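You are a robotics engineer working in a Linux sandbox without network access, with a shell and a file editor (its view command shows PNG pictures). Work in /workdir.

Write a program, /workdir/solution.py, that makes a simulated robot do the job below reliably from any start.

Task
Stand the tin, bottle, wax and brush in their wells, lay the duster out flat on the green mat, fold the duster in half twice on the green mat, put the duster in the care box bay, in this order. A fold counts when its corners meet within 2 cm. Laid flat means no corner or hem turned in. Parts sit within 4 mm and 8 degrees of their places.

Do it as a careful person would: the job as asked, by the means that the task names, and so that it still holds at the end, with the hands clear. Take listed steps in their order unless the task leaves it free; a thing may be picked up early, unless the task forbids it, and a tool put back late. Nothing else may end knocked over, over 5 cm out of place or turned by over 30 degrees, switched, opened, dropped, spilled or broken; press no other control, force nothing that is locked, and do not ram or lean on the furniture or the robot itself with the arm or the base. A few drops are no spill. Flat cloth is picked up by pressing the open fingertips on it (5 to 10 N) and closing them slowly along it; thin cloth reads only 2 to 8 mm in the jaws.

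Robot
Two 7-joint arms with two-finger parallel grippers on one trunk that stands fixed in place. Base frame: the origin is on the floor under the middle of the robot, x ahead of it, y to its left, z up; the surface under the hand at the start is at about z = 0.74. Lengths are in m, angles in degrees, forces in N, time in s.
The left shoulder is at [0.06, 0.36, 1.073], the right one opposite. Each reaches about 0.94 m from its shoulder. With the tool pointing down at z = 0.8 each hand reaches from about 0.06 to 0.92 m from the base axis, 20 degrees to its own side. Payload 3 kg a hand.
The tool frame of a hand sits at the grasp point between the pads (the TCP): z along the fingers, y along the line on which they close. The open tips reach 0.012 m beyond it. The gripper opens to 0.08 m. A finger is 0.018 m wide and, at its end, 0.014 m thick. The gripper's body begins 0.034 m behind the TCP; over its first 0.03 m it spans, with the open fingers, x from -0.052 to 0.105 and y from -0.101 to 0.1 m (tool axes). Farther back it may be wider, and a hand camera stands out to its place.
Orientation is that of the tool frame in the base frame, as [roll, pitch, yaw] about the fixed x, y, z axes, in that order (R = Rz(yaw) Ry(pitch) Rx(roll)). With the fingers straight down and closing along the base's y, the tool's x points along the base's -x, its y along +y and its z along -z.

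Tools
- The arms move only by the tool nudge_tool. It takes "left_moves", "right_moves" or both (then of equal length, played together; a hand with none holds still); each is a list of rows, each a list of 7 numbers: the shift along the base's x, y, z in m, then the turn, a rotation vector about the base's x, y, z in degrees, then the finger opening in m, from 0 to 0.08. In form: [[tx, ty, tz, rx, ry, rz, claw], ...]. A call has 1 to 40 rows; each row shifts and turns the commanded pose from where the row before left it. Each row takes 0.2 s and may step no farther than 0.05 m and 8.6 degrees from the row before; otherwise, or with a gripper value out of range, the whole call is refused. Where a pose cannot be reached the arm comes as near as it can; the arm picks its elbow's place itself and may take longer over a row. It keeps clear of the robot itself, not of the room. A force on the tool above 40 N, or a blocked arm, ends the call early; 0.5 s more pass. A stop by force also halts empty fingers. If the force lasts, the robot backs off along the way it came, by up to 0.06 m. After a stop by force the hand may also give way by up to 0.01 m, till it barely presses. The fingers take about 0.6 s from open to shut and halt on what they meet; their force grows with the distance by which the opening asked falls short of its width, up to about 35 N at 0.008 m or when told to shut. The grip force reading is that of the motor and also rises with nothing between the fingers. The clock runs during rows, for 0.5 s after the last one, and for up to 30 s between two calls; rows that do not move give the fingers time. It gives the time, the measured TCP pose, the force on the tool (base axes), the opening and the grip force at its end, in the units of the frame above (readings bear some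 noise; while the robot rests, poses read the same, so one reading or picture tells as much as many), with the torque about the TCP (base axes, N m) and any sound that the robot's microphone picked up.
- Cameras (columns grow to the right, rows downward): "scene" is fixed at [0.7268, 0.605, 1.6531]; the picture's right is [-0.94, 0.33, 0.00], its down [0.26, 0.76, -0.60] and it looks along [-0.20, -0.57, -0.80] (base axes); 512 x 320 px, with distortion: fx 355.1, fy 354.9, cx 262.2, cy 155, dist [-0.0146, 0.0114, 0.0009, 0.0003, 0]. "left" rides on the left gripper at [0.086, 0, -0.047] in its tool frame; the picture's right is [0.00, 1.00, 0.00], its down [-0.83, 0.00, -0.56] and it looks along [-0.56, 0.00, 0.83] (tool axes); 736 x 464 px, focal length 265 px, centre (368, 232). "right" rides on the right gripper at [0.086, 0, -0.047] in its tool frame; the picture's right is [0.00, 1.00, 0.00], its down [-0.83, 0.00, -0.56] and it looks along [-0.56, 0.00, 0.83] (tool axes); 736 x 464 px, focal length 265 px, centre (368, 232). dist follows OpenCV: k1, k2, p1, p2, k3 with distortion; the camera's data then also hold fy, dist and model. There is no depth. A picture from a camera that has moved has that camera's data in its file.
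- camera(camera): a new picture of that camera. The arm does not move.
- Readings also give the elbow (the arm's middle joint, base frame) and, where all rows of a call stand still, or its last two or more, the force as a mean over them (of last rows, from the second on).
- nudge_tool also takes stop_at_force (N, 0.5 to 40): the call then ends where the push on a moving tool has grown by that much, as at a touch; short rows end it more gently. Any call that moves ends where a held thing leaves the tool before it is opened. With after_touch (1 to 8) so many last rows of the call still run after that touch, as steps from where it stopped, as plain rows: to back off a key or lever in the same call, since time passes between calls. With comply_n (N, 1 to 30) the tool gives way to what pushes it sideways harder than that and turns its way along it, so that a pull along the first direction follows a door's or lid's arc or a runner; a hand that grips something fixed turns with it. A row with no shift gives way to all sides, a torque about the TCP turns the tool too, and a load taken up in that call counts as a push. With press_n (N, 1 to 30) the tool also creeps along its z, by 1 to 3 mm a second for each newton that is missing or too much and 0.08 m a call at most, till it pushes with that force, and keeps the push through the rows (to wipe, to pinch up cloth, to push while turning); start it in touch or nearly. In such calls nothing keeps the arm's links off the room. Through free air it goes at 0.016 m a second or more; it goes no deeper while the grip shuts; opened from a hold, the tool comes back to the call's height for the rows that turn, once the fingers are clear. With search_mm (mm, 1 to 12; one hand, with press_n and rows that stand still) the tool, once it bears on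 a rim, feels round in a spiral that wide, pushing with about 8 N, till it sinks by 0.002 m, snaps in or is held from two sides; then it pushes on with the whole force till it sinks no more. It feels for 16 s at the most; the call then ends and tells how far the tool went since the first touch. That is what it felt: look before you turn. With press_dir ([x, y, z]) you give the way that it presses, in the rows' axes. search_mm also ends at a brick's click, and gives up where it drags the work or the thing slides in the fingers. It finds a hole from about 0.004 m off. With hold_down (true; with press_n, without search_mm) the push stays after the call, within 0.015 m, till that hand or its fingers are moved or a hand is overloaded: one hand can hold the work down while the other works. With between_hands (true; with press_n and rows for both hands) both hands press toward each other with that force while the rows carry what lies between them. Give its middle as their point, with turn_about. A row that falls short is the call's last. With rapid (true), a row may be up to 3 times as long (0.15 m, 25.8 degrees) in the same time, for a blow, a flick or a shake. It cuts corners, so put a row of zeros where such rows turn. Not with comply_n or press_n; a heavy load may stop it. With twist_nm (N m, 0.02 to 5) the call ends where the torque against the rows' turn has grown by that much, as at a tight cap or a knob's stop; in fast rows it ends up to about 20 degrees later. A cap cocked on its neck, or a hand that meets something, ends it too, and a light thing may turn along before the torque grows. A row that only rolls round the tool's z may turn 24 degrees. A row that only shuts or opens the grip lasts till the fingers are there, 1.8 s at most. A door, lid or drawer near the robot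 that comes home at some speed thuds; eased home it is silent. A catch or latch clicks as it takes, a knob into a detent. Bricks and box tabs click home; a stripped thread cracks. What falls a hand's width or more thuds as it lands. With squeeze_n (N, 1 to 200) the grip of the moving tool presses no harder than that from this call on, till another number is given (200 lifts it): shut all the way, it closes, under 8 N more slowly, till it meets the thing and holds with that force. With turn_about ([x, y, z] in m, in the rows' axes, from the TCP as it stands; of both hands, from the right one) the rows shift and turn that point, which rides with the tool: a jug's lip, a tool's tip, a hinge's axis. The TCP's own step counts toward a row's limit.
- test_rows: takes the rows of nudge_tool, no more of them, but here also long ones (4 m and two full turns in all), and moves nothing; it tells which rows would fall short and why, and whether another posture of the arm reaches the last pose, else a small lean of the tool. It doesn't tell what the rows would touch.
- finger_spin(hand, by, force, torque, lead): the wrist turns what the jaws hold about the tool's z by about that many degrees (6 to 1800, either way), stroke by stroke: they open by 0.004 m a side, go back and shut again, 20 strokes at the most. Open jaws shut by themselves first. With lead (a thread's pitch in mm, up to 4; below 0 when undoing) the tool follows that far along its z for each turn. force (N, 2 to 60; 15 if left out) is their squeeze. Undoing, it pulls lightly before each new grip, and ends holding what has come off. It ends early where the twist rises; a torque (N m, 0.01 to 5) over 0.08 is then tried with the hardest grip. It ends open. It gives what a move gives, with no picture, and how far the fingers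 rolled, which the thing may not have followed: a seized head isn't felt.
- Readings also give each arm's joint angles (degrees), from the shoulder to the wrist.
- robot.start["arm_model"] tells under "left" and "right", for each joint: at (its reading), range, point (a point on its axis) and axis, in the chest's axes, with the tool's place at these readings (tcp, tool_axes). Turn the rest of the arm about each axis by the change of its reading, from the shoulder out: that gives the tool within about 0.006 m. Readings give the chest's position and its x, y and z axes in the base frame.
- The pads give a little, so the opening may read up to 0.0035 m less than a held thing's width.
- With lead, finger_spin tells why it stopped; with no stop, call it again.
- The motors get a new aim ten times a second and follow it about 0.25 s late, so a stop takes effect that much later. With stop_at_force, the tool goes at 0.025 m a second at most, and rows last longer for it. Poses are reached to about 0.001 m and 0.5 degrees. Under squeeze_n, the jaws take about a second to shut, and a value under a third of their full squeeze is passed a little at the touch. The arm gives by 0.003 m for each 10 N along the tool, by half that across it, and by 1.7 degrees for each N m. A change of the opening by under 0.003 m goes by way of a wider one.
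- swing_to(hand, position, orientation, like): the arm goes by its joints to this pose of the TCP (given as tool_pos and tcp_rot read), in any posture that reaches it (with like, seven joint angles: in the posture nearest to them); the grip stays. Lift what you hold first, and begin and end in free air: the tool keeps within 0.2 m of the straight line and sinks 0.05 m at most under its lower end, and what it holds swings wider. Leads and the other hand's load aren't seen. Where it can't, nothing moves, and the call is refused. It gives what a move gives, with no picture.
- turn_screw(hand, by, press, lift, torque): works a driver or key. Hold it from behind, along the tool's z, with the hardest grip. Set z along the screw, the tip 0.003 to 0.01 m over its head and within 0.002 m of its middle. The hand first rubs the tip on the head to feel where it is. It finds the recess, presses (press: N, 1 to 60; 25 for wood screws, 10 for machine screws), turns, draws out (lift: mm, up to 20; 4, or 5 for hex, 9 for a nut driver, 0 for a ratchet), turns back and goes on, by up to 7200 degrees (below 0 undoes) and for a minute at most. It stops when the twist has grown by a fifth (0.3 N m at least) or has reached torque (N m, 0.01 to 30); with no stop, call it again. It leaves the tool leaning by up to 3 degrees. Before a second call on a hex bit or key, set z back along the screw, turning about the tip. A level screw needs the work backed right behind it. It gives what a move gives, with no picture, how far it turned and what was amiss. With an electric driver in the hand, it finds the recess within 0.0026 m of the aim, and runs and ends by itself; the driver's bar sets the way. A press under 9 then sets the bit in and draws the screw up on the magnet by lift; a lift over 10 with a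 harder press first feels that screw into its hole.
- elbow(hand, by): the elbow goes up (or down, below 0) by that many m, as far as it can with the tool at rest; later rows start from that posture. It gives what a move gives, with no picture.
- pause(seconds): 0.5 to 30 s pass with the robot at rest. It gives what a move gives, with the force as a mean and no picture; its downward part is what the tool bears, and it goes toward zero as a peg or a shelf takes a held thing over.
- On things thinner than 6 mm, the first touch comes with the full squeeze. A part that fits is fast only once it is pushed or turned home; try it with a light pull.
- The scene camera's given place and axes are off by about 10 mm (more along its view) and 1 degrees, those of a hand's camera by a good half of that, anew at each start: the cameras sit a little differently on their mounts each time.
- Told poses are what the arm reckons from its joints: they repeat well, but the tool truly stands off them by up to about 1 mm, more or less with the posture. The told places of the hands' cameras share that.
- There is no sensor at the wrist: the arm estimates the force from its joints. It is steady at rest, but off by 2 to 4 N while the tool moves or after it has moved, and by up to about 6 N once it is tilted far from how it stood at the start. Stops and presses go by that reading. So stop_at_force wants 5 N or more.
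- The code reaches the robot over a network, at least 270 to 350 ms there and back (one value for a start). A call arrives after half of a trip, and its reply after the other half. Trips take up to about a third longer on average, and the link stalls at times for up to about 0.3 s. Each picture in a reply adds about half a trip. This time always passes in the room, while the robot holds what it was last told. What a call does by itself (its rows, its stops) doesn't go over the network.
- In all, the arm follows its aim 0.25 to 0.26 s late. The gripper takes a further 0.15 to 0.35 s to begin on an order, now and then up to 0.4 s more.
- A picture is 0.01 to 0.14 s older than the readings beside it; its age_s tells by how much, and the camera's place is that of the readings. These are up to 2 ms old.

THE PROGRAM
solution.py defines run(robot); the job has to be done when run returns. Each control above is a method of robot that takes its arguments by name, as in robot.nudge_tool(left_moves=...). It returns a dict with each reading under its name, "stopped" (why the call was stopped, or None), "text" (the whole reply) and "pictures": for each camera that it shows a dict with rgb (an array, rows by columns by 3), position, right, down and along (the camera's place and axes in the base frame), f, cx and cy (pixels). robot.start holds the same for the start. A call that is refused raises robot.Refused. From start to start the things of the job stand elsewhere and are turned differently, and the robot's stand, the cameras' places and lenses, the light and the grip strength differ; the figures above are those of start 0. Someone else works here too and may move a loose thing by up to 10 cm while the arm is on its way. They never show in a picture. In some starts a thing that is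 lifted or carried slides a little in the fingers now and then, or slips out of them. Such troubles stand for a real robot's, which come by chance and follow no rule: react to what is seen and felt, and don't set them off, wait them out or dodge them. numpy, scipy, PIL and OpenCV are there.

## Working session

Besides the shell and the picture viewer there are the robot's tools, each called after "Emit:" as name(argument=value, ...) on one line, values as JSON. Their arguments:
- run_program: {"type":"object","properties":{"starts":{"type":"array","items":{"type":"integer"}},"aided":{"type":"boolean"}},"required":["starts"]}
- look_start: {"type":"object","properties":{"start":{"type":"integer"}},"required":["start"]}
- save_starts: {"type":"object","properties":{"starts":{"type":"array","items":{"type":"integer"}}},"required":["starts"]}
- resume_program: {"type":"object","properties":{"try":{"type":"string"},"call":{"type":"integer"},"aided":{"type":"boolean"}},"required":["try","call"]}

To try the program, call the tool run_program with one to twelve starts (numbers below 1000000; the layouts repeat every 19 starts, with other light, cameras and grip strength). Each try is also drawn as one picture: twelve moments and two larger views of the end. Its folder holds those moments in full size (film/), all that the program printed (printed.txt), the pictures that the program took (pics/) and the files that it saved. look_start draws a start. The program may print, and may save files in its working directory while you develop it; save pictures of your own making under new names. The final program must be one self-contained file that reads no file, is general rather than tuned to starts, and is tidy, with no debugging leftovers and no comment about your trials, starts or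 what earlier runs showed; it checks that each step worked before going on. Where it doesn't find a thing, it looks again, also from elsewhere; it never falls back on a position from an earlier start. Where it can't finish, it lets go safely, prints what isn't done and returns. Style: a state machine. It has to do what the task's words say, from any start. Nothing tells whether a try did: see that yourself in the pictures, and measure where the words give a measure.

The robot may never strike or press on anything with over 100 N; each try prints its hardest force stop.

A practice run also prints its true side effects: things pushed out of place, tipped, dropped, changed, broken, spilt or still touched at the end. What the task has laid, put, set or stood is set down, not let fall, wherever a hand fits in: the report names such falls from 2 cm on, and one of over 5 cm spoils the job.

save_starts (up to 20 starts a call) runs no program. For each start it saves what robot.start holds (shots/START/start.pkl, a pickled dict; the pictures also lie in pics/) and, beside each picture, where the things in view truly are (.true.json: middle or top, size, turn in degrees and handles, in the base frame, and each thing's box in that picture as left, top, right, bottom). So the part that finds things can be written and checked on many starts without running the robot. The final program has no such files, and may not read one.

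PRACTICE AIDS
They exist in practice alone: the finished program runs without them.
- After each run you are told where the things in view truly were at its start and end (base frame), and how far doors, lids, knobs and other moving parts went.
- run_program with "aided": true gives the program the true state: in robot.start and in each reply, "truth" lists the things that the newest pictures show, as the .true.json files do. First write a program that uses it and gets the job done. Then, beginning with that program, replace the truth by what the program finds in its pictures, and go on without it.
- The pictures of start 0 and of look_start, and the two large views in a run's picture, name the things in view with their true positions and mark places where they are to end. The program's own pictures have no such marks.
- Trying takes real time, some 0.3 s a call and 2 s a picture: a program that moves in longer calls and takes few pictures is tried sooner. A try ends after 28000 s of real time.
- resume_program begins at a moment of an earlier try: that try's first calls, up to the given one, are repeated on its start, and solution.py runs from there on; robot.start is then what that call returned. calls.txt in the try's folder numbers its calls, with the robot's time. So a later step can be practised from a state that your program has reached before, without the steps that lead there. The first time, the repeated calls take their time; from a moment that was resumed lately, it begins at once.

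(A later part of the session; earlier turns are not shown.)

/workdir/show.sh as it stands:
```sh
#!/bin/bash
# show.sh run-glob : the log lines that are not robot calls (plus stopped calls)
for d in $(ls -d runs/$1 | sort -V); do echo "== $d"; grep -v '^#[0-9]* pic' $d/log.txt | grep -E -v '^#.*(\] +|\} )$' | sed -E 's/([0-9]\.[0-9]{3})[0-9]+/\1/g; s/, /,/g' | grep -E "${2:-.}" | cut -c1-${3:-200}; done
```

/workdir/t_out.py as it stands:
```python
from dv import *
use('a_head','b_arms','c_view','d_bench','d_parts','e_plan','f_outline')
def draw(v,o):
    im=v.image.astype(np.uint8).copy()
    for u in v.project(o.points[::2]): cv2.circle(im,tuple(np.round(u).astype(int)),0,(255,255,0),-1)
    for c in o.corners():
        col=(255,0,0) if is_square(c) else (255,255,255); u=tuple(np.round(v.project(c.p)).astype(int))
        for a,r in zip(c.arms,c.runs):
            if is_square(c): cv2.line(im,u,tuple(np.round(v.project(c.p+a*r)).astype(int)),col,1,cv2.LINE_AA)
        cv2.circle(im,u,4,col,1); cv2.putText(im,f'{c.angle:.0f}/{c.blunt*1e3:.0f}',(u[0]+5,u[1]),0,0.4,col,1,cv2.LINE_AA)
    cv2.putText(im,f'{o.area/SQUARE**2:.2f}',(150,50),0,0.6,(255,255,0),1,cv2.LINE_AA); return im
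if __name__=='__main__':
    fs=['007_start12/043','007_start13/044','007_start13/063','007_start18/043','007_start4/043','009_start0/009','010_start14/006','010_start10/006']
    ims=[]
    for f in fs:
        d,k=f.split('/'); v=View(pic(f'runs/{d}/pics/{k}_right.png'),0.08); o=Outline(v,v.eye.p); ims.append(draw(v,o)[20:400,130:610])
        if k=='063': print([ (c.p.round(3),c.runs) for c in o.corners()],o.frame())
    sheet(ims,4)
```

Emit:
run_program(starts=[10,14,16,6,18,3,7,8,9,11,15,17], aided=true)

```text
start 10: the program ran to its end; ended at 572 s after 211 calls; force stops 0; side effects: none; picture: runs/042_start10/film.png
truly, at the start (base frame, m): dubbin tin middle [0.609, 0.21, 0.754], turned 82.0 degrees; oil bottle middle [0.536, 0.047, 0.779], turned -109.0 degrees; wax block middle [0.552, -0.011, 0.757], turned 105.0 degrees; horsehair brush middle [0.666, -0.189, 0.757], turned 180.0 degrees; duster middle [0.721, -0.299, 0.761], its own corners [[0.653, -0.223, 0.744], [0.713, -0.289, 0.741], [0.836, -0.356, 0.746], [0.659, -0.288, 0.741]], 24% lying open; green mat top [0.728, -0.28, 0.74], turned -90.0 degrees; care box bay top [0.741, 0.045, 0.746], turned -90.0 degrees; wooden care box middle [0.778, 0.045, 0.753], turned -90.0 degrees; order box lid flap middle [0.748, 0.387, 0.741], turned to 0.0 degrees (shut 90.0, open 0.0)
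truly, at the end (base frame, m): dubbin tin middle [0.877, 0.124, 0.76], turned 75.0 degrees; oil bottle middle [0.875, 0.06, 0.785], turned -95.0 degrees; wax block middle [0.876, 0.009, 0.763], turned 90.0 degrees; horsehair brush middle [0.874, -0.04, 0.763], turned -90.0 degrees; duster middle [0.735, -0.324, 0.747], its own corners [[0.687, -0.367, 0.741], [0.672, -0.488, 0.752], [0.571, -0.257, 0.742], [0.848, -0.174, 0.745]], 61% lying open; green mat top [0.728, -0.28, 0.74], turned -90.0 degrees; care box bay top [0.739, 0.044, 0.746], turned -90.0 degrees; order box right back ear middle [0.63, 0.6, 0.741], turned to 0.0 degrees (shut 90.0, open 0.0); order box right lid wing middle [0.639, 0.488, 0.741], turned to 0.0 degrees (shut 90.0, open 0.0); order box right side middle [0.63, 0.711, 0.741], turned to 0.0 degrees (shut 90.0, open 0.0); order box right front ear middle [0.63, 0.823, 0.741], turned to -0.0 degrees (shut 90.0, open 0.0); order box back wall middle [0.748, 0.599, 0.741], turned to -0.0 degrees (shut 90.0, open 0.0)
truly, parts that move: order box lid flap turns from 90 (shut) to 0 (open) degrees: 0 at the start, 0 to 0 on the way, 0 at the end; order box right back ear turns from 90 (shut) to 0 (open) degrees: 0 at the start, 0 to 0 on the way, 0 at the end; order box right lid wing turns from 90 (shut) to 0 (open) degrees: 0 at the start, 0 to 0 on the way, 0 at the end; order box right side turns from 90 (shut) to 0 (open) degrees: 0 at the start, 0 to 0 on the way, 0 at the end; order box right front ear turns from 90 (shut) to 0 (open) degrees: -0 at the start, -0 to -0 on the way, -0 at the end; order box back wall turns from 90 (shut) to 0 (open) degrees: -0 at the start, -0 to -0 on the way, -0 at the end; order box lid turns from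 90 (shut) to 0 (open) degrees: 0 at the start, 0 to 0 on the way, 0 at the end; order box left lid wing turns from 90 (shut) to 0 (open) degrees: 0 at the start, 0 to 0 on the way, 0 at the end
Setback: the left arm fell short
Setback: the way for the duster is out of reach
Setback: the way for the duster is out of reach

start 14: the program ran to its end; ended at 486 s after 172 calls; force stops 0; side effects: none; picture: runs/042_start14/film.png
truly, at the start (base frame, m): dubbin tin middle [0.573, 0.184, 0.754], turned -171.0 degrees; oil bottle middle [0.716, 0.011, 0.779], turned -123.0 degrees; wax block middle [0.608, -0.015, 0.757], turned 136.0 degrees; horsehair brush middle [0.562, 0.104, 0.757], turned 153.0 degrees; duster middle [0.757, -0.147, 0.765], its own corners [[0.695, -0.063, 0.741], [0.755, -0.146, 0.741], [0.881, -0.18, 0.748], [0.701, -0.137, 0.741]], 18% lying open; green mat top [0.728, -0.13, 0.74], turned -90.0 degrees; care box bay top [0.741, 0.195, 0.746], turned -90.0 degrees; pocket panel middle [0.818, -0.445, 0.759], turned -90.0 degrees; wooden care box middle [0.778, 0.195, 0.753], turned -90.0 degrees; flap panel middle [0.908, -0.445, 0.759], turned -90.0 degrees
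truly, at the end (base frame, m): dubbin tin middle [0.875, 0.275, 0.76], turned -175.0 degrees; oil bottle middle [0.876, 0.213, 0.785], turned -116.0 degrees; wax block middle [0.875, 0.161, 0.763], turned 90.0 degrees; horsehair brush middle [0.876, 0.11, 0.763], turned 90.0 degrees; duster middle [0.731, 0.179, 0.75], its own corners [[0.648, 0.144, 0.764], [0.66, 0.114, 0.747], [0.657, 0.109, 0.749], [0.66, 0.113, 0.765]], 27% lying open; green mat top [0.728, -0.13, 0.74], turned -90.0 degrees; care box bay top [0.739, 0.195, 0.746], turned -90.0 degrees; order box right lid wing middle [0.639, 0.638, 0.741], turned to 0.0 degrees (shut 90.0, open 0.0); order box lid flap middle [0.748, 0.538, 0.741], turned to 0.0 degrees (shut 90.0, open 0.0)
truly, parts that move: order box right lid wing turns from 90 (shut) to 0 (open) degrees: 0 at the start, 0 to 0 on the way, 0 at the end; order box right back ear turns from 90 (shut) to 0 (open) degrees: 0 at the start, 0 to 0 on the way, 0 at the end; order box lid flap turns from 90 (shut) to 0 (open) degrees: 0 at the start, 0 to 0 on the way, 0 at the end; order box left lid wing turns from 90 (shut) to 0 (open) degrees: 0 at the start, 0 to 0 on the way, 0 at the end; order box lid turns from 90 (shut) to 0 (open) degrees: 0 at the start, 0 to 0 on the way, 0 at the end
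The job is done.

start 16: the program ran to its end; ended at 522 s after 187 calls; force stops 0; side effects: none; picture: runs/042_start16/film.png
truly, at the start (base frame, m): dubbin tin middle [0.524, 0.155, 0.754], turned -172.0 degrees; oil bottle middle [0.522, 0.254, 0.779], turned -57.0 degrees; wax block middle [0.509, -0.002, 0.757], turned 143.0 degrees; horsehair brush middle [0.535, -0.196, 0.757], turned 7.0 degrees; duster middle [0.695, -0.283, 0.759], its own corners [[0.69, -0.174, 0.742], [0.703, -0.276, 0.741], [0.78, -0.371, 0.741], [0.642, -0.239, 0.764]], 19% lying open; green mat top [0.678, -0.23, 0.74], turned -90.0 degrees; care box bay top [0.691, 0.095, 0.746], turned -90.0 degrees; wooden care box middle [0.728, 0.095, 0.753], turned -90.0 degrees; order box lid flap middle [0.698, 0.437, 0.741], turned to 0.0 degrees (shut 90.0, open 0.0)
truly, at the end (base frame, m): dubbin tin middle [0.829, 0.174, 0.76], turned -178.0 degrees; oil bottle middle [0.828, 0.112, 0.785], turned -50.0 degrees; wax block middle [0.827, 0.06, 0.763], turned 90.0 degrees; horsehair brush middle [0.827, 0.01, 0.763], turned 90.0 degrees; duster middle [0.624, -0.213, 0.742], its own corners [[0.756, -0.36, 0.757], [0.479, -0.362, 0.741], [0.479, -0.066, 0.745], [0.759, -0.069, 0.756]], 97% lying open; green mat top [0.678, -0.23, 0.74], turned -90.0 degrees; care box bay top [0.691, 0.095, 0.746], turned -90.0 degrees
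truly, parts that move: order box lid flap turns from 90 (shut) to 0 (open) degrees: 0 at the start, 0 to 0 on the way, 0 at the end; order box right lid wing turns from 90 (shut) to 0 (open) degrees: 0 at the start, 0 to 0 on the way, 0 at the end; order box lid turns from 90 (shut) to 0 (open) degrees: 0 at the start, 0 to 0 on the way, 0 at the end; order box back wall turns from 90 (shut) to 0 (open) degrees: -0 at the start, -0 to -0 on the way, -0 at the end; order box left lid wing turns from 90 (shut) to 0 (open) degrees: 0 at the start, 0 to 0 on the way, 0 at the end; order box right back ear turns from 90 (shut) to 0 (open) degrees: 0 at the start, 0 to 0 on the way, 0 at the end
Setback: the way for the duster is out of reach

start 6: the program ran to its end; ended at 440 s after 160 calls; force stops 0; side effects: none; picture: runs/042_start6/film.png
truly, at the start (base frame, m): dubbin tin middle [0.369, 0.273, 0.754], turned 39.0 degrees; oil bottle middle [0.447, 0.363, 0.779], turned -109.0 degrees; wax block middle [0.354, -0.01, 0.757], turned 84.0 degrees; horsehair brush middle [0.398, 0.114, 0.757], turned -167.0 degrees; duster middle [0.55, -0.12, 0.76], its own corners [[0.522, -0.017, 0.741], [0.542, -0.124, 0.741], [0.656, -0.204, 0.755], [0.465, -0.116, 0.741]], 26% lying open; green mat top [0.528, -0.13, 0.74], turned -90.0 degrees; care box bay top [0.541, 0.195, 0.746], turned -90.0 degrees; wooden care box middle [0.578, 0.195, 0.753], turned -90.0 degrees; ring tab middle [0.813, -0.367, 0.759], turned -90.0 degrees; pocket panel middle [0.618, -0.445, 0.759], turned -90.0 degrees; flap panel middle [0.708, -0.445, 0.759], turned -90.0 degrees; panel rest middle [0.723, -0.445, 0.748], turned -90.0 degrees; cat badge middle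 [0.811, -0.445, 0.759], turned -90.0 degrees; order box lid flap middle [0.548, 0.538, 0.741], turned to 0.0 degrees (shut 90.0, open 0.0); ring tab middle [0.813, -0.523, 0.759], turned -90.0 degrees
truly, at the end (base frame, m): dubbin tin middle [0.678, 0.274, 0.76], turned 29.0 degrees; oil bottle middle [0.679, 0.211, 0.785], turned -113.0 degrees; wax block middle [0.677, 0.159, 0.763], turned 90.0 degrees; horsehair brush middle [0.677, 0.109, 0.763], turned -90.0 degrees; duster middle [0.538, 0.188, 0.754], its own corners [[0.488, 0.115, 0.769], [0.467, 0.13, 0.752], [0.497, 0.112, 0.747], [0.474, 0.131, 0.775]], 23% lying open; green mat top [0.528, -0.13, 0.74], turned -90.0 degrees; care box bay top [0.54, 0.195, 0.746], turned -90.0 degrees; order box right lid wing middle [0.439, 0.638, 0.741], turned to 0.0 degrees (shut 90.0, open 0.0); order box lid flap middle [0.548, 0.538, 0.741], turned to 0.0 degrees (shut 90.0, open 0.0); order box lid middle [0.548, 0.641, 0.741], turned to 0.0 degrees (shut 90.0, open 0.0); order box back wall middle [0.548, 0.749, 0.741], turned to -0.0 degrees (shut 90.0, open 0.0); pocket panel middle [0.618, -0.445, 0.759], turned -90.0 degrees; order box left lid wing middle [0.657, 0.638, 0.741], turned to 0.0 degrees (shut 90.0, open 0.0); order box right side middle [0.43, 0.861, 0.741], turned to 0.0 degrees (shut 90.0, open 0.0); small satchel middle [0.7, -0.7, 0.77], turned -90.0 degrees; order box left back ear middle [0.666, 0.75, 0.741], turned to 0.0 degrees (shut 90.0, open 0.0)
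truly, parts that move: order box lid flap turns from 90 (shut) to 0 (open) degrees: 0 at the start, 0 to 0 on the way, 0 at the end; order box right lid wing turns from 90 (shut) to 0 (open) degrees: 0 at the start, 0 to 0 on the way, 0 at the end; order box lid turns from 90 (shut) to 0 (open) degrees: 0 at the start, 0 to 0 on the way, 0 at the end; order box right back ear turns from 90 (shut) to 0 (open) degrees: 0 at the start, 0 to 0 on the way, 0 at the end; order box back wall turns from 90 (shut) to 0 (open) degrees: -0 at the start, -0 to -0 on the way, -0 at the end; order box left lid wing turns from 90 (shut) to 0 (open) degrees: 0 at the start, 0 to 0 on the way, 0 at the end; order box right side turns from 90 (shut) to 0 (open) degrees: 0 at the start, 0 to 0 on the way, 0 at the end; order box left back ear turns from 90 (shut) to 0 (open) degrees: 0 at the start, 0 to 0 on the way, 0 at the end
The job is done.

start 18: the program ran to its end; ended at 86 s after 29 calls; force stops 0; side effects: none; picture: runs/042_start18/film.png
truly, at the start (base frame, m): dubbin tin middle [0.381, 0.186, 0.754], turned -91.0 degrees; oil bottle middle [0.344, 0.274, 0.779], turned 67.0 degrees; wax block middle [0.43, -0.072, 0.757], turned 48.0 degrees; horsehair brush middle [0.374, 0.097, 0.757], turned 97.0 degrees; duster middle [0.551, -0.223, 0.758], its own corners [[0.548, -0.11, 0.741], [0.565, -0.207, 0.741], [0.641, -0.331, 0.741], [0.472, -0.206, 0.741]], 27% lying open; green mat top [0.528, -0.18, 0.74], turned -90.0 degrees; care box bay top [0.541, 0.145, 0.746], turned -90.0 degrees; wooden care box middle [0.578, 0.145, 0.753], turned -90.0 degrees; pocket panel middle [0.618, -0.495, 0.759], turned -90.0 degrees; order box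 lid flap middle [0.548, 0.487, 0.741], turned to 0.0 degrees (shut 90.0, open 0.0); flap panel middle [0.708, -0.495, 0.759], turned -90.0 degrees; ring tab middle [0.813, -0.417, 0.759], turned -90.0 degrees; panel rest middle [0.723, -0.495, 0.748], turned -90.0 degrees
truly, at the end (base frame, m): dubbin tin middle [0.415, 0.202, 0.766], turned -81.0 degrees; oil bottle middle [0.344, 0.274, 0.779], turned 67.0 degrees; wax block middle [0.43, -0.072, 0.757], turned 48.0 degrees; horsehair brush middle [0.374, 0.097, 0.757], turned 97.0 degrees; duster middle [0.551, -0.223, 0.758], its own corners [[0.548, -0.11, 0.741], [0.565, -0.207, 0.741], [0.641, -0.331, 0.741], [0.472, -0.206, 0.741]], 27% lying open; green mat top [0.528, -0.18, 0.74], turned -90.0 degrees; care box bay top [0.541, 0.145, 0.746], turned -90.0 degrees; wooden care box middle [0.578, 0.145, 0.753], turned -90.0 degrees; pocket panel middle [0.618, -0.495, 0.759], turned -90.0 degrees; flap panel middle [0.708, -0.495, 0.759], turned -90.0 degrees; small satchel middle [0.7, -0.75, 0.77], turned -90.0 degrees; panel rest middle [0.723, -0.495, 0.748], turned -90.0 degrees
truly, parts that move: order box lid flap turns from 90 (shut) to 0 (open) degrees: 0 at the start, 0 to 0 on the way, 0 at the end; order box right lid wing turns from 90 (shut) to 0 (open) degrees: 0 at the start, 0 to 0 on the way, 0 at the end; order box right back ear turns from 90 (shut) to 0 (open) degrees: 0 at the start, 0 to 0 on the way, 0 at the end; order box lid turns from 90 (shut) to 0 (open) degrees: 0 at the start, 0 to 0 on the way, 0 at the end; order box back wall turns from 90 (shut) to 0 (open) degrees: -0 at the start, -0 to -0 on the way, -0 at the end; order box right side turns from 90 (shut)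 to 0 (open) degrees: 0 at the start, 0 to 0 on the way, 0 at the end; order box left lid wing turns from 90 (shut) to 0 (open) degrees: 0 at the start, 0 to 0 on the way, 0 at the end; order box left back ear turns from 90 (shut) to 0 (open) degrees: 0 at the start, 0 to 0 on the way, 0 at the end
Setback: stopped in row 10 (left hand): the held thing left the tool; the commanded pose is now the measured one
Setback: no grip is open on the tin
Setback: no grip is open on the tin
Setback: no grip is open on the tin
Setback: no grip is open on the tin

start 3: the program ran to its end; ended at 353 s after 111 calls; force stops 0; side effects: none; picture: runs/042_start3/film.png
truly, at the start (base frame, m): dubbin tin middle [0.465, 0.283, 0.754], turned -109.0 degrees; oil bottle middle [0.442, 0.139, 0.779], turned 144.0 degrees; wax block middle [0.477, 0.006, 0.757], turned 159.0 degrees; horsehair brush middle [0.498, -0.071, 0.757], turned -122.0 degrees; duster middle [0.62, -0.273, 0.759], its own corners [[0.615, -0.166, 0.741], [0.624, -0.263, 0.741], [0.706, -0.378, 0.741], [0.566, -0.225, 0.741]], 20% lying open; green mat top [0.628, -0.23, 0.74], turned -90.0 degrees; care box bay top [0.641, 0.095, 0.746], turned -90.0 degrees; wooden care box middle [0.678, 0.095, 0.753], turned -90.0 degrees; order box lid flap middle [0.648, 0.438, 0.741], turned to 0.0 degrees (shut 90.0, open 0.0); pocket panel middle [0.718, -0.545, 0.759], turned -90.0 degrees; order box lid middle [0.648, 0.541, 0.741], turned to 0.0 degrees (shut 90.0, open 0.0); order box right lid wing middle [0.539, 0.538, 0.741], turned to 0.0 degrees (shut 90.0, open 0.0); flap panel middle [0.808, -0.545, 0.759], turned -90.0 degrees; order box left lid wing middle [0.757, 0.538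, 0.741], turned to 0.0 degrees (shut 90.0, open 0.0); ring tab middle [0.913, -0.467, 0.759], turned -90.0 degrees
truly, at the end (base frame, m): dubbin tin middle [0.465, 0.283, 0.754], turned -109.0 degrees; oil bottle middle [0.442, 0.139, 0.779], turned 144.0 degrees; wax block middle [0.477, 0.006, 0.757], turned 159.0 degrees; horsehair brush middle [0.497, -0.07, 0.757], turned -121.0 degrees; duster middle [0.64, 0.085, 0.751], its own corners [[0.585, 0.033, 0.773], [0.577, 0.015, 0.752], [0.567, 0.008, 0.75], [0.567, 0.009, 0.748]], 27% lying open; green mat top [0.628, -0.23, 0.74], turned -90.0 degrees; care box bay top [0.641, 0.095, 0.746], turned -90.0 degrees; order box right lid wing middle [0.539, 0.538, 0.741], turned to 0.0 degrees (shut 90.0, open 0.0); order box right back ear middle [0.53, 0.65, 0.741], turned to 0.0 degrees (shut 90.0, open 0.0); order box right side middle [0.53, 0.761, 0.741], turned to 0.0 degrees (shut 90.0, open 0.0); order box lid middle [0.648, 0.541, 0.741], turned to 0.0 degrees (shut 90.0, open 0.0); order box back wall middle [0.648, 0.649, 0.741], turned to -0.0 degrees (shut 90.0, open 0.0); order box lid flap middle [0.648, 0.438, 0.741], turned to 0.0 degrees (shut 90.0, open 0.0); pocket panel middle [0.718, -0.545, 0.759], turned -90.0 degrees; order box middle [0.648, 0.761, 0.741], turned 180.0 degrees; order box right front ear middle [0.53, 0.873, 0.741], turned to -0.0 degrees (shut 90.0, open 0.0)
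truly, parts that move: order box lid flap turns from 90 (shut) to 0 (open) degrees: 0 at the start, 0 to 0 on the way, 0 at the end; order box lid turns from 90 (shut) to 0 (open) degrees: 0 at the start, 0 to 0 on the way, 0 at the end; order box right lid wing turns from 90 (shut) to 0 (open) degrees: 0 at the start, 0 to 0 on the way, 0 at the end; order box left lid wing turns from 90 (shut) to 0 (open) degrees: 0 at the start, 0 to 0 on the way, 0 at the end; order box right back ear turns from 90 (shut) to 0 (open) degrees: 0 at the start, 0 to 0 on the way, 0 at the end; order box right side turns from 90 (shut) to 0 (open) degrees: 0 at the start, 0 to 0 on the way, 0 at the end; order box back wall turns from 90 (shut) to 0 (open) degrees: -0 at the start, -0 to -0 on the way, -0 at the end; order box right front ear turns from 90 (shut) to 0 (open) degrees: -0 at the start, -0 to -0 on the way, -0 at the end
The job is done.

start 7: the program ran to its end; ended at 355 s after 113 calls; force stops 0; side effects: none; picture: runs/042_start7/film.png
truly, at the start (base frame, m): dubbin tin middle [0.538, 0.155, 0.754], turned -83.0 degrees; oil bottle middle [0.626, 0.274, 0.779], turned -161.0 degrees; wax block middle [0.545, 0.091, 0.757], turned -13.0 degrees; horsehair brush middle [0.506, 0.237, 0.757], turned 115.0 degrees; duster middle [0.71, -0.206, 0.761], its own corners [[0.635, -0.095, 0.744], [0.692, -0.233, 0.741], [0.85, -0.225, 0.741], [0.631, -0.231, 0.754]], 22% lying open; green mat top [0.678, -0.23, 0.74], turned -90.0 degrees; care box bay top [0.691, 0.095, 0.746], turned -90.0 degrees; wooden care box middle [0.728, 0.095, 0.753], turned -90.0 degrees; order box lid flap middle [0.698, 0.437, 0.741], turned to 0.0 degrees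 (shut 90.0, open 0.0); order box right lid wing middle [0.589, 0.538, 0.741], turned to 0.0 degrees (shut 90.0, open 0.0); order box lid middle [0.698, 0.541, 0.741], turned to 0.0 degrees (shut 90.0, open 0.0); pocket panel middle [0.768, -0.545, 0.759], turned -90.0 degrees; order box left lid wing middle [0.807, 0.537, 0.741], turned to 0.0 degrees (shut 90.0, open 0.0)
truly, at the end (base frame, m): dubbin tin middle [0.538, 0.155, 0.754], turned -83.0 degrees; oil bottle middle [0.626, 0.274, 0.779], turned -161.0 degrees; wax block middle [0.545, 0.091, 0.757], turned -13.0 degrees; horsehair brush middle [0.506, 0.237, 0.757], turned 115.0 degrees; duster middle [0.689, 0.088, 0.752], its own corners [[0.623, 0.033, 0.763], [0.621, 0.026, 0.749], [0.623, 0.009, 0.751], [0.625, 0.016, 0.747]], 26% lying open; green mat top [0.678, -0.23, 0.74], turned -90.0 degrees; care box bay top [0.691, 0.095, 0.746], turned -90.0 degrees; order box right back ear middle [0.58, 0.65, 0.741], turned to 0.0 degrees (shut 90.0, open 0.0); order box right lid wing middle [0.589, 0.538, 0.741], turned to 0.0 degrees (shut 90.0, open 0.0); order box right side middle [0.58, 0.761, 0.741], turned to 0.0 degrees (shut 90.0, open 0.0); order box lid middle [0.698, 0.541, 0.741], turned to 0.0 degrees (shut 90.0, open 0.0); order box back wall middle [0.698, 0.649, 0.741], turned to -0.0 degrees (shut 90.0, open 0.0); order box lid flap middle [0.698, 0.437, 0.741], turned to 0.0 degrees (shut 90.0, open 0.0); order box right front ear middle [0.58, 0.873, 0.741], turned to -0.0 degrees (shut 90.0, open 0.0); order box middle [0.698, 0.761, 0.741], turned 180.0 degrees
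truly, parts that move: order box lid flap turns from 90 (shut) to 0 (open) degrees: 0 at the start, 0 to 0 on the way, 0 at the end; order box right lid wing turns from 90 (shut) to 0 (open) degrees: 0 at the start, 0 to 0 on the way, 0 at the end; order box lid turns from 90 (shut) to 0 (open) degrees: 0 at the start, 0 to 0 on the way, 0 at the end; order box left lid wing turns from 90 (shut) to 0 (open) degrees: 0 at the start, 0 to 0 on the way, 0 at the end; order box right back ear turns from 90 (shut) to 0 (open) degrees: 0 at the start, 0 to 0 on the way, 0 at the end; order box right side turns from 90 (shut) to 0 (open) degrees: 0 at the start, 0 to 0 on the way, 0 at the end; order box back wall turns from 90 (shut) to 0 (open) degrees: -0 at the start, -0 to -0 on the way, -0 at the end; order box right front ear turns from 90 (shut) to 0 (open) degrees: -0 at the start, -0 to -0 on the way, -0 at the end
Setback: the fingers did not take up the cloth
The job is done.

start 8: the program ran to its end; ended at 385 s after 131 calls; force stops 0; side effects: none; picture: runs/042_start8/film.png
truly, at the start (base frame, m): dubbin tin middle [0.371, 0.16, 0.754], turned -75.0 degrees; oil bottle middle [0.418, 0.233, 0.779], turned -56.0 degrees; wax block middle [0.428, 0.323, 0.757], turned 18.0 degrees; horsehair brush middle [0.427, 0.025, 0.757], turned 47.0 degrees; duster middle [0.543, -0.191, 0.764], its own corners [[0.525, -0.079, 0.741], [0.509, -0.202, 0.741], [0.632, -0.244, 0.743], [0.49, -0.17, 0.755]], 17% lying open; green mat top [0.578, -0.18, 0.74], turned -90.0 degrees; care box bay top [0.591, 0.145, 0.746], turned -90.0 degrees; wooden care box middle [0.628, 0.145, 0.753], turned -90.0 degrees; order box lid flap middle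 [0.598, 0.487, 0.741], turned to 0.0 degrees (shut 90.0, open 0.0); order box right lid wing middle [0.489, 0.588, 0.741], turned to 0.0 degrees (shut 90.0, open 0.0); order box lid middle [0.598, 0.591, 0.741], turned to 0.0 degrees (shut 90.0, open 0.0); order box left lid wing middle [0.707, 0.588, 0.741], turned to 0.0 degrees (shut 90.0, open 0.0)
truly, at the end (base frame, m): dubbin tin middle [0.371, 0.16, 0.754], turned -75.0 degrees; oil bottle middle [0.418, 0.233, 0.779], turned -56.0 degrees; wax block middle [0.428, 0.323, 0.757], turned 18.0 degrees; horsehair brush middle [0.427, 0.025, 0.757], turned 47.0 degrees; duster middle [0.515, -0.245, 0.748], its own corners [[0.466, -0.346, 0.741], [0.443, -0.142, 0.766], [0.455, -0.327, 0.765], [0.446, -0.332, 0.743]], 31% lying open; green mat top [0.578, -0.18, 0.74], turned -90.0 degrees; care box bay top [0.591, 0.145, 0.746], turned -90.0 degrees; order box lid middle [0.598, 0.591, 0.741], turned to 0.0 degrees (shut 90.0, open 0.0); order box lid flap middle [0.598, 0.487, 0.741], turned to 0.0 degrees (shut 90.0, open 0.0)
truly, parts that move: order box lid flap turns from 90 (shut) to 0 (open) degrees: 0 at the start, 0 to 0 on the way, 0 at the end; order box right lid wing turns from 90 (shut) to 0 (open) degrees: 0 at the start, 0 to 0 on the way, 0 at the end; order box lid turns from 90 (shut) to 0 (open) degrees: 0 at the start, 0 to 0 on the way, 0 at the end; order box left lid wing turns from 90 (shut) to 0 (open) degrees: 0 at the start, 0 to 0 on the way, 0 at the end; order box back wall turns from 90 (shut) to 0 (open) degrees: -0 at the start, -0 to -0 on the way, -0 at the end; order box left back ear turns from 90 (shut) to 0 (open) degrees: 0 at the start, 0 to 0 on the way, 0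 at the end
Setback: the fingers did not take up the cloth
Setback: the fingers did not take up the cloth
Setback: the fingers did not take up the cloth

start 9: the program ran to its end; ended at 339 s after 100 calls; force stops 0; side effects: none; picture: runs/042_start9/film.png
truly, at the start (base frame, m): dubbin tin middle [0.49, 0.147, 0.754], turned -65.0 degrees; oil bottle middle [0.472, 0.238, 0.779], turned -149.0 degrees; wax block middle [0.578, 0.203, 0.757], turned 14.0 degrees; horsehair brush middle [0.536, -0.051, 0.757], turned -78.0 degrees; duster middle [0.676, -0.336, 0.756], its own corners [[0.683, -0.201, 0.745], [0.684, -0.308, 0.741], [0.772, -0.44, 0.741], [0.565, -0.34, 0.741]], 33% lying open; green mat top [0.678, -0.28, 0.74], turned -90.0 degrees; care box bay top [0.691, 0.045, 0.746], turned -90.0 degrees; order box lid flap middle [0.698, 0.387, 0.741], turned to 0.0 degrees (shut 90.0, open 0.0); wooden care box middle [0.728, 0.045, 0.753], turned -90.0 degrees; order box right lid wing middle [0.589, 0.488, 0.741], turned to 0.0 degrees (shut 90.0, open 0.0); order box lid middle [0.698, 0.491, 0.741], turned to 0.0 degrees (shut 90.0, open 0.0)
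truly, at the end (base frame, m): dubbin tin middle [0.49, 0.147, 0.754], turned -65.0 degrees; oil bottle middle [0.472, 0.238, 0.779], turned -149.0 degrees; wax block middle [0.578, 0.203, 0.757], turned 14.0 degrees; horsehair brush middle [0.536, -0.051, 0.757], turned -78.0 degrees; duster middle [0.68, -0.264, 0.746], its own corners [[0.605, -0.229, 0.746], [0.748, -0.431, 0.758], [0.525, -0.3, 0.741], [0.677, -0.076, 0.756]], 56% lying open; green mat top [0.678, -0.28, 0.74], turned -90.0 degrees; care box bay top [0.691, 0.045, 0.746], turned -90.0 degrees; order box right back ear middle [0.58, 0.6, 0.741], turned to 0.0 degrees (shut 90.0, open 0.0); order box right lid wing middle [0.589, 0.488, 0.741], turned to 0.0 degrees (shut 90.0, open 0.0); order box right side middle [0.58, 0.711, 0.741], turned to 0.0 degrees (shut 90.0, open 0.0); order box back wall middle [0.698, 0.599, 0.741], turned to -0.0 degrees (shut 90.0, open 0.0); order box right front ear middle [0.58, 0.823, 0.741], turned to -0.0 degrees (shut 90.0, open 0.0); order box lid middle [0.698, 0.491, 0.741], turned to 0.0 degrees (shut 90.0, open 0.0); order box middle [0.698, 0.711, 0.741], turned 180.0 degrees
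truly, parts that move: order box lid flap turns from 90 (shut) to 0 (open) degrees: 0 at the start, 0 to 0 on the way, 0 at the end; order box right lid wing turns from 90 (shut) to 0 (open) degrees: 0 at the start, 0 to 0 on the way, 0 at the end; order box lid turns from 90 (shut) to 0 (open) degrees: 0 at the start, 0 to 0 on the way, 0 at the end; order box right back ear turns from 90 (shut) to 0 (open) degrees: 0 at the start, 0 to 0 on the way, 0 at the end; order box right side turns from 90 (shut) to 0 (open) degrees: 0 at the start, 0 to 0 on the way, 0 at the end; order box back wall turns from 90 (shut) to 0 (open) degrees: -0 at the start, -0 to -0 on the way, -0 at the end; order box right front ear turns from 90 (shut) to 0 (open) degrees: -0 at the start, -0 to -0 on the way, -0 at the end
Setback: stopped in row 12 (right hand): the held thing left the tool; the commanded pose is now the measured one
Setback: the way for the duster is out of reach

start 11: the program ran to its end; ended at 309 s after 103 calls; force stops 0; side effects: none; picture: runs/042_start11/film.png
truly, at the start (base frame, m): dubbin tin middle [0.524, 0.153, 0.754], turned 169.0 degrees; oil bottle middle [0.675, 0.319, 0.779], turned 73.0 degrees; wax block middle [0.489, 0.269, 0.757], turned 35.0 degrees; horsehair brush middle [0.498, 0.059, 0.757], turned -84.0 degrees; duster middle [0.719, -0.186, 0.758], its own corners [[0.664, -0.093, 0.741], [0.699, -0.185, 0.741], [0.818, -0.221, 0.745], [0.644, -0.239, 0.741]], 24% lying open; green mat top [0.678, -0.18, 0.74], turned -90.0 degrees; care box bay top [0.691, 0.145, 0.746], turned -90.0 degrees; wooden care box middle [0.728, 0.145, 0.753], turned -90.0 degrees; pocket panel middle [0.768, -0.495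, 0.759], turned -90.0 degrees; flap panel middle [0.858, -0.495, 0.759], turned -90.0 degrees
truly, at the end (base frame, m): dubbin tin middle [0.524, 0.153, 0.754], turned 169.0 degrees; oil bottle middle [0.675, 0.319, 0.779], turned 73.0 degrees; wax block middle [0.489, 0.269, 0.757], turned 35.0 degrees; horsehair brush middle [0.498, 0.059, 0.757], turned -84.0 degrees; duster middle [0.634, -0.155, 0.744], its own corners [[0.793, -0.033, 0.741], [0.76, -0.306, 0.741], [0.463, -0.271, 0.742], [0.575, -0.127, 0.743]], 80% lying open; green mat top [0.678, -0.18, 0.74], turned -90.0 degrees; care box bay top [0.691, 0.145, 0.746], turned -90.0 degrees; order box right lid wing middle [0.589, 0.588, 0.741], turned to 0.0 degrees (shut 90.0, open 0.0); order box right back ear middle [0.58, 0.7, 0.741], turned to 0.0 degrees (shut 90.0, open 0.0); order box right side middle [0.58, 0.811, 0.741], turned to 0.0 degrees (shut 90.0, open 0.0); order box lid middle [0.698, 0.591, 0.741], turned to 0.0 degrees (shut 90.0, open 0.0); order box lid flap middle [0.698, 0.488, 0.741], turned to 0.0 degrees (shut 90.0, open 0.0); order box back wall middle [0.698, 0.699, 0.741], turned to -0.0 degrees (shut 90.0, open 0.0)
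truly, parts that move: order box right lid wing turns from 90 (shut) to 0 (open) degrees: 0 at the start, 0 to 0 on the way, 0 at the end; order box right back ear turns from 90 (shut) to 0 (open) degrees: 0 at the start, 0 to 0 on the way, 0 at the end; order box right side turns from 90 (shut) to 0 (open) degrees: 0 at the start, 0 to 0 on the way, 0 at the end; order box lid turns from 90 (shut) to 0 (open) degrees: 0 at the start, 0 to 0 on the way, 0 at the end; order box lid flap turns from 90 (shut) to 0 (open) degrees: 0 at the start, 0 to 0 on the way, 0 at the end; order box back wall turns from 90 (shut) to 0 (open) degrees: -0 at the start, -0 to -0 on the way, -0 at the end
Setback: stopped in row 13 (left hand): the held thing left the tool; the commanded pose is now the measured one
Setback: stopped in row 13 (left hand): the held thing left the tool; the commanded pose is now the measured one

start 15: the program ran to its end; ended at 316 s after 95 calls; force stops 0; side effects: none; picture: runs/042_start15/film.png
truly, at the start (base frame, m): dubbin tin middle [0.496, 0.192, 0.754], turned 23.0 degrees; oil bottle middle [0.675, 0.307, 0.779], turned -80.0 degrees; wax block middle [0.533, 0.022, 0.757], turned -173.0 degrees; horsehair brush middle [0.49, 0.097, 0.757], turned 180.0 degrees; duster middle [0.653, -0.2, 0.759], its own corners [[0.592, -0.102, 0.741], [0.637, -0.202, 0.741], [0.78, -0.248, 0.754], [0.589, -0.199, 0.741]], 25% lying open; green mat top [0.678, -0.18, 0.74], turned -90.0 degrees; care box bay top [0.691, 0.145, 0.746], turned -90.0 degrees; wooden care box middle [0.728, 0.145, 0.753], turned -90.0 degrees
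truly, at the end (base frame, m): dubbin tin middle [0.496, 0.192, 0.754], turned 23.0 degrees; oil bottle middle [0.675, 0.307, 0.779], turned -80.0 degrees; wax block middle [0.533, 0.022, 0.757], turned -173.0 degrees; horsehair brush middle [0.49, 0.097, 0.757], turned 180.0 degrees; duster middle [0.686, 0.136, 0.751], its own corners [[0.615, 0.092, 0.772], [0.617, 0.063, 0.748], [0.614, 0.061, 0.752], [0.64, 0.084, 0.75]], 25% lying open; green mat top [0.678, -0.18, 0.74], turned -90.0 degrees; care box bay top [0.691, 0.145, 0.746], turned -90.0 degrees; order box right lid wing middle [0.589, 0.588, 0.741], turned to 0.0 degrees (shut 90.0, open 0.0); order box right back ear middle [0.58, 0.7, 0.741], turned to 0.0 degrees (shut 90.0, open 0.0); order box right side middle [0.58, 0.811, 0.741], turned to 0.0 degrees (shut 90.0, open 0.0); order box lid middle [0.698, 0.591, 0.741], turned to 0.0 degrees (shut 90.0, open 0.0); order box lid flap middle [0.698, 0.487, 0.741], turned to 0.0 degrees (shut 90.0, open 0.0); order box back wall middle [0.698, 0.699, 0.741], turned to -0.0 degrees (shut 90.0, open 0.0)
truly, parts that move: order box right lid wing turns from 90 (shut) to 0 (open) degrees: 0 at the start, 0 to 0 on the way, 0 at the end; order box right back ear turns from 90 (shut) to 0 (open) degrees: 0 at the start, 0 to 0 on the way, 0 at the end; order box right side turns from 90 (shut) to 0 (open) degrees: 0 at the start, 0 to 0 on the way, 0 at the end; order box lid turns from 90 (shut) to 0 (open) degrees: 0 at the start, 0 to 0 on the way, 0 at the end; order box lid flap turns from 90 (shut) to 0 (open) degrees: 0 at the start, 0 to 0 on the way, 0 at the end; order box back wall turns from 90 (shut) to 0 (open) degrees: -0 at the start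, -0 to -0 on the way, -0 at the end; order box left lid wing turns from 90 (shut) to 0 (open) degrees: 0 at the start, 0 to 0 on the way, 0 at the end
Setback: the fingers did not take up the cloth
The job is done.

start 17: the program ran to its end; ended at 287 s after 96 calls; force stops 1, the hardest at 40 N; side effects: none; picture: runs/042_start17/film.png
truly, at the start (base frame, m): dubbin tin middle [0.528, 0.32, 0.754], turned 103.0 degrees; oil bottle middle [0.617, 0.354, 0.779], turned 83.0 degrees; wax block middle [0.529, 0.245, 0.757], turned 122.0 degrees; horsehair brush middle [0.485, 0.165, 0.757], turned -151.0 degrees; duster middle [0.687, -0.172, 0.762], its own corners [[0.655, -0.062, 0.746], [0.669, -0.184, 0.741], [0.786, -0.202, 0.747], [0.617, -0.143, 0.741]], 19% lying open; green mat top [0.678, -0.13, 0.74], turned -90.0 degrees; care box bay top [0.691, 0.195, 0.746], turned -90.0 degrees; wooden care box middle [0.728, 0.195, 0.753], turned -90.0 degrees; order box lid flap middle [0.698, 0.537, 0.741], turned to 0.0 degrees (shut 90.0, open 0.0); order box right lid wing middle [0.589, 0.638, 0.741], turned to 0.0 degrees (shut 90.0, open 0.0)
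truly, at the end (base frame, m): dubbin tin middle [0.528, 0.32, 0.754], turned 103.0 degrees; oil bottle middle [0.617, 0.354, 0.779], turned 83.0 degrees; wax block middle [0.529, 0.245, 0.757], turned 122.0 degrees; horsehair brush middle [0.485, 0.165, 0.757], turned -151.0 degrees; duster middle [0.67, -0.124, 0.742], its own corners [[0.529, -0.273, 0.753], [0.556, -0.012, 0.741], [0.801, 0.018, 0.763], [0.815, -0.26, 0.757]], 95% lying open; green mat top [0.678, -0.13, 0.74], turned -90.0 degrees; care box bay top [0.691, 0.195, 0.746], turned -90.0 degrees
truly, parts that move: order box lid flap turns from 90 (shut) to 0 (open) degrees: 0 at the start, 0 to 0 on the way, 0 at the end; order box right lid wing turns from 90 (shut) to 0 (open) degrees: 0 at the start, 0 to 0 on the way, 0 at the end; order box right back ear turns from 90 (shut) to 0 (open) degrees: 0 at the start, 0 to 0 on the way, 0 at the end; order box lid turns from 90 (shut) to 0 (open) degrees: 0 at the start, 0 to 0 on the way, 0 at the end; order box right side turns from 90 (shut) to 0 (open) degrees: 0 at the start, 0 to 0 on the way, 0 at the end; order box back wall turns from 90 (shut) to 0 (open) degrees: -0 at the start, -0 to -0 on the way, -0 at the end
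Setback: stopped in row 11 (left hand): the held thing left the tool; the commanded pose is now the measured one
Setback: stopped in row 6 (left hand): the force on the tool passed its limit at 40 N (the readings are from after the stop); the commanded pose is now the measured one
```

```bash
cd /workdir; python3 folds.py '042_*' | cut -c1-150; ./show.sh '042_*' 'ACT|SETB' 58 | tr '\n' '|' | sed 's/|==/\n==/g; s/ACT //g; s/SETBACK/!!/g; s/\[[^]]*\] *//g'
```

```text
== runs/042_start3 {'skip': 1, 'layings': 6, 'setbacks': 5, 'once': 1}
  flat z [4, 36, 1, 1]
  fold1 outl 31 [-12, 9, 27] 6 [0, -6, 2] top 29 [2.4, 2.0]
  fold2 outl 3D 38 xy 22 [[8, 7, 34], [13, 2, 4], [-8, -8, 3], [-8, -2, 1]] top 34 [3.7]
  stow  outl 3D 39 xy 31 [[13, 21, 33], [5, 3, 12], [-5, -4, 10], [-5, -3, 8]] top 33 [3.4]
== runs/042_start6 {'skip': 0, 'layings': 6, 'setbacks': 5, 'once': 1}
  flat z [1, 4, 16, 15]
  fold1 outl 14 [-6, 12, 5] 33 [-29, 15, 5] top 17 [2.4, 2.0]
  fold2 outl 3D 41 xy 35 [[10, -3, 27], [-15, 3, 5], [17, -13, 1], [-10, 7, 26]] top 29 [3.1]
  stow  outl 3D 41 xy 35 [[7, -7, 29], [-14, 8, 12], [16, -10, 7], [-7, 9, 35]] top 37 [4.1]
== runs/042_start7 {'skip': 1, 'layings': 6, 'setbacks': 5, 'once': 1}
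  flat z [7, 14, 1, 5]
  fold1 outl 20 [-5, -17, 9] 8 [-1, -8, 1] top 16 [2.5, 2.2]
  fold2 outl 3D 20 xy 17 [[12, 0, 11], [0, 3, 7], [-3, -9, 2], [-1, 0, 1]] top 20 [3.2]
  stow  outl 3D 27 xy 24 [[0, 12, 23], [-2, 5, 9], [0, -12, 11], [2, -5, 7]] top 38 [3.2]
== runs/042_start8 {'skip': 1, 'layings': 6, 'setbacks': 5, 'once': 1}
  flat z [5, 6, 12, 2]
  fold1 outl 15 [-1, 8, 13] 24 [-19, 14, 2] top 16 [2.3, 2.6]
   SETBACK the fingers did not take up the cloth
  fold2 outl 3D 303 xy 303 [[11, -149, 1], [-3, 135, 1], [3, 154, 9], [-7, -135, 3]] top 18 [2.3]
   SETBACK the fingers did not take up the cloth
  fold2 outl 3D 298 xy 298 [[11, -141, 1], [-5, 127, 1], [5, 157, 6], [-7, -127, 3]] top 22 [2.6]
  fold2 outl 3D 207 xy 205 [[16, -16, 1], [-8, 188, 26], [5, 3, 25], [-5, -3, 3]] top 37 [2.9]
== runs/042_start9 {'skip': 1, 'layings': 6, 'setbacks': 5, 'once': 1}
== runs/042_start10 {'skip': 0, 'layings': 6, 'setbacks': 5, 'once': 1}
== runs/042_start11 {'skip': 1, 'layings': 6, 'setbacks': 5, 'once': 1}
== runs/042_start14 {'skip': 0, 'layings': 6, 'setbacks': 5, 'once': 1}
  flat z [14, 6, 1, 1]
  fold1 outl 6 [4, 4, 0] 6 [-5, -3, 1] top 14 [2.1, 2.1]
  fold2 outl 3D 17 xy 9 [[0, 4, 17], [1, 1, 1], [-2, -5, 3], [-1, -1, 18]] top 20 [5.6]
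  stow  outl 3D 39 xy 36 [[-11, 30, 24], [1, 1, 7], [-2, -5, 9], [1, -1, 25]] top 28 [5.0]
== runs/042_start15 {'skip': 1, 'layings': 6, 'setbacks': 5, 'once': 1}
  flat z [2, 4, 8, 1]
  fold1 outl 5 [4, 3, 0] 8 [-2, -3, 7] top 14 [2.2, 2.2]
  fold2 outl 3D 45 xy 45 [[1, 4, 30], [-2, -4, 2], [-4, -7, 8], [32, 21, 3]] top 30 [3.2]
  stow  outl 3D 38 xy 35 [[-1, 18, 32], [1, -11, 8], [-2, -13, 12], [24, 10, 10]] top 32 [6.5]
== runs/042_start16 {'skip': 0, 'layings': 6, 'setbacks': 5, 'once': 1}
== runs/042_start17 {'skip': 1, 'layings': 6, 'setbacks': 5, 'once': 1}
== runs/042_start18 {'skip': 0, 'layings': 6, 'setbacks': 5, 'once': 1}
== runs/042_start3|tip 0.301|tip 0.346|hem 0.537|hem 0.538|fold1|fold2|stow
== runs/042_start6|tip 0.303|tip 0.366|fold1|fold2|stow
== runs/042_start7|tip 0.316|!! the fingers did not take up the cloth|tip 0.283|tip 0.332|hem 0.537|fold1|fold2|stow
== runs/042_start8|tip 0.263|!! the fingers did not take up the cloth|drag |tip 0.323|tip 0.327|hem 0.535|fold1|fold2|!! the fingers did not take up the cloth|fold2|!! the fingers did not take up the cloth|fold2
== runs/042_start9|drag |tip 0.317|tip 0.345|tip 0.329|!! stopped in row 12 (right hand): the held thing lef|hem 0.496|!! the way for the duster is out of reach|tip 0.295
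== runs/042_start10|tip 0.255|!! the left arm fell short|tip 0.34|hem 0.525|!! the way for the duster is out of reach|tip 0.3|hem 0.533|!! the way for the duster is out of reach|tip 0.314
== runs/042_start11|tip 0.308|!! stopped in row 13 (left hand): the held thing left|tip 0.26|!! stopped in row 13 (left hand): the held thing left|tip 0.292|tip 0.367|tip 0.284|tip 0.35
== runs/042_start14|tip 0.286|tip 0.347|hem 0.533|fold1|fold2|stow
== runs/042_start15|tip 0.307|!! the fingers did not take up the cloth|tip 0.283|hem 0.521|fold1|fold2|stow
== runs/042_start16|tip 0.277|tip 0.312|hem 0.449|!! the way for the duster is out of reach|tip 0.33|tip 0.299|tip 0.353
== runs/042_start17|tip 0.271|hem 0.455|tip 0.31|hem 0.536|!! stopped in row 11 (left hand): the held thing left|hem 0.507|!! stopped in row 6 (left hand): the force on the too|hem 0.428
== runs/042_start18|!! stopped in row 10 (left hand): the held thing left|!! no grip is open on the tin|!! no grip is open on the tin|!! no grip is open on the tin|!! no grip is open on the tin|
```

```bash
cd /workdir; python3 folds.py '02[6-9]_*,03[0-4]_*' pinched,hanging | cut -c1-170 | sed "s/run='025_start17',//"; grep -h STEP runs/02[6-9]_*/log.txt runs/03[0-4]_*/log.txt | cut -c1-170 | head -50
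```

```text
== runs/026_start17 folds=1,once=1,s=0.15,bite2=Bite(0.05,0,2,0.0015,8),bite4=Bite(0.04,0.011,10,0.0015,0,0),ss=0.3
  fold2 pinc 3D 277 xy 277 [[6, 144, 2], [3, -133, 1], [-9, -125, 3], [-4, 125, 2]] top 17 [2.3]
  fold2 hang 3D 279 xy 279 [[1, 149, 2], [-1, -130, 1], [-9, -6, 23], [1, 6, 21]] top 167 [2.3]
  fold2 outl 3D 227 xy 227 [[13, 50, 2], [-23, -174, 1], [-7, -2, 14], [8, 2, 7]] top 41 [2.3]
  stow  pinc 3D 218 xy 218 [[12, 52, 2], [-22, -163, 10], [-7, -1, 13], [7, 1, 7]] top 40 [2.2]
  stow  hang 3D 262 xy 47 [[-7, -10, 40], [13, -9, 259], [-31, 9, 1], [7, 12, 1]] top 263 [2.2]
  stow  outl 3D 231 xy 231 [[17, 47, 8], [-17, -136, 7], [-80, 86, 1], [34, -47, 7]] top 54 [2.2]
== runs/027_start17 folds=1,once=1,s=0.15,bite2=Bite(0.05,0,2,0.0015,18),bite4=Bite(0.05,0.016,4,0.0015,0,1),ss=0.3
  fold2 pinc 3D 275 xy 275 [[5, 143, 2], [4, -132, 1], [-7, -124, 4], [-3, 125, 2]] top 17 [3.5]
  fold2 hang 3D 279 xy 279 [[1, 149, 2], [0, -130, 1], [-10, -8, 23], [0, 8, 21]] top 167 [2.3]
  fold2 outl 3D 225 xy 225 [[6, 50, 2], [-26, -173, 1], [-6, 2, 13], [15, -2, 13]] top 44 [2.3]
== runs/028_start17 folds=1,once=1,s=0.15,bite2=Bite(0.035,0,2,0.0015,18),bite4=Bite(0.05,0.016,2,0.0015,5,1),ss=0.3
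   SETBACK stopped in row 10 (right hand): the held thing left the tool; the commanded pose i
== runs/029_start17 folds=1,once=1,s=0.7,bite2=Bite(0.05,0,2,0.0015,8),nostow=1
  fold2 pinc 3D 289 xy 289 [[1, 149, 1], [-6, -140, 1], [-2, -135, 6], [4, 135, 5]] top 32 [7.0]
  fold2 hang 3D 137 xy 137 [[49, 48, 1], [0, -80, 1], [-31, -14, 5], [1, 13, 5]] top 162 [2.7]
  fold2 outl 3D 95 xy 95 [[30, -2, 1], [12, -66, 1], [-12, 2, 1], [-56, 2, 1]] top 40 [2.7]
== runs/030_start17 exp='x2.py',cfg=[(0.04,0.007,3,6),(0.04,0.007,8,6)]
== runs/031_start17 exp='x2.py',cfg=[(0.04,0.007,0,8),(0.04,0.007,16,5)]
== runs/032_start17 folds=1,once=1,nostow=1,s=0.35
  fold2 pinc 3D 281 xy 281 [[9, 139, 5], [-5, -137, 1], [-6, -142, 5], [5, 137, 18]] top 19 [8.7]
  fold2 hang 3D 156 xy 129 [[10, 64, 90], [-4, -59, 1], [-5, -64, 5], [5, 59, 101]] top 108 [8.9]
  fold2 outl 3D 19 xy 16 [[6, -3, 14], [-2, 9, 1], [-3, 3, 3], [2, -7, 10]] top 36 [8.9]
== runs/033_start17 folds=1,once=1,nostow=1,s=0.5,arch=0.06,over=0.02,bite2=Bite(0.034,0.01,2,0.002,8,1.2)
  fold2 pinc 3D 291 xy 291 [[15, 149, 10], [-13, -136, 1], [-15, -140, 4], [12, 136, 31]] top 31 [2.9]
  fold2 hang 3D 145 xy 123 [[23, 62, 81], [-7, -52, 1], [-9, -57, 5], [8, 53, 79]] top 90 [2.8]
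  fold2 outl 3D 34 xy 34 [[6, -5, 15], [-5, 9, 1], [-6, 4, 2], [5, -23, 5]] top 22 [2.8]
== runs/034_start17 folds=1,once=1,nostow=1,s=0.44,peak=50,lean=38,endz=0.03,arch=0.06,bias2=-0.003,z1=0,z2=0
  fold2 pinc 3D 287 xy 287 [[14, 142, 15], [-6, -139, 1], [-8, -144, 4], [6, 139, 19]] top 28 [10.4]
  fold2 hang 3D 155 xy 128 [[10, 62, 92], [-3, -60, 1], [-5, -65, 4], [4, 60, 92]] top 94 [10.2]
  fold2 outl 3D 17 xy 14 [[10, -1, 11], [-2, 6, 1], [-3, 1, 3], [3, -5, 4]] top 21 [10.2]
STEP pressed J0.04 g0.007 lean3 press6 anchor1 w 40.0 z 13.6 [[1, 0, 0], [0, 0, 0], [0, 0, 0], [0, -1, 3]]
STEP closed w 3.1 z 14.1 [[1, -31, 0], [-3, 6, 0], [-4, 6, 0], [1, -26, 24]]
STEP lifted w 3.1 z 50.8 [[0, -33, 37], [-3, 6, 0], [-4, 6, 1], [0, -28, 60]]
STEP released w 30.1 z 70.7 [[-4, -26, 0], [-3, 6, 0], [-4, 6, 1], [-3, 0, 10]]
STEP pressed J0.04 g0.007 lean8 press6 anchor1 w 39.9 z 16.7 [[0, 0, 0], [0, 0, 0], [0, 0, 0], [0, 0, 0]]
STEP closed w 2.0 z 19.6 [[0, 0, 0], [2, 18, 0], [0, 26, 3], [0, 0, -1]]
STEP lifted w 1.7 z 57.1 [[0, 0, 0], [2, 5, 0], [0, 26, 41], [0, 0, -1]]
STEP released w 29.7 z 77.2 [[0, 0, 0], [1, 4, 0], [0, 9, 1], [0, 0, -1]]
STEP pressed J0.04 g0.007 lean0 press8 anchor1 w 40.2 z 14.3 [[0, 0, 0], [0, 0, 0], [0, 0, 0], [0, 0, 2]]
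STEP closed w 3.1 z 14.5 [[0, -30, 0], [-4, 8, 0], [-5, 8, 1], [1, -26, 22]]
STEP lifted w 3.1 z 50.1 [[-1, -33, 35], [-4, 8, 0], [-5, 8, 1], [0, -28, 57]]
STEP released w 30.1 z 70.1 [[-7, -22, 0], [-4, 8, 0], [-5, 8, 1], [-5, -16, 17]]
STEP pressed J0.04 g0.007 lean16 press5 anchor1 w 39.8 z 21.0 [[0, 0, 0], [0, 0, 0], [0, 0, 0], [0, 0, 0]]
STEP closed w 1.4 z 16.2 [[0, 0, 0], [-1, 12, 0], [0, 27, -2], [0, 0, 0]]
STEP lifted w 1.2 z 54.2 [[0, 0, 0], [-1, 0, 0], [14, 40, 20], [0, 1, 1]]
STEP released w 30.3 z 74.2 [[0, 0, 0], [-1, -12, 0], [8, 8, 14], [0, 5, 1]]
```

```bash
cd /workdir; python3 tops.py '042_start3,042_start6,042_start7,042_start14,042_start15' 4 1.1 '-4:'
```

```text
20
```

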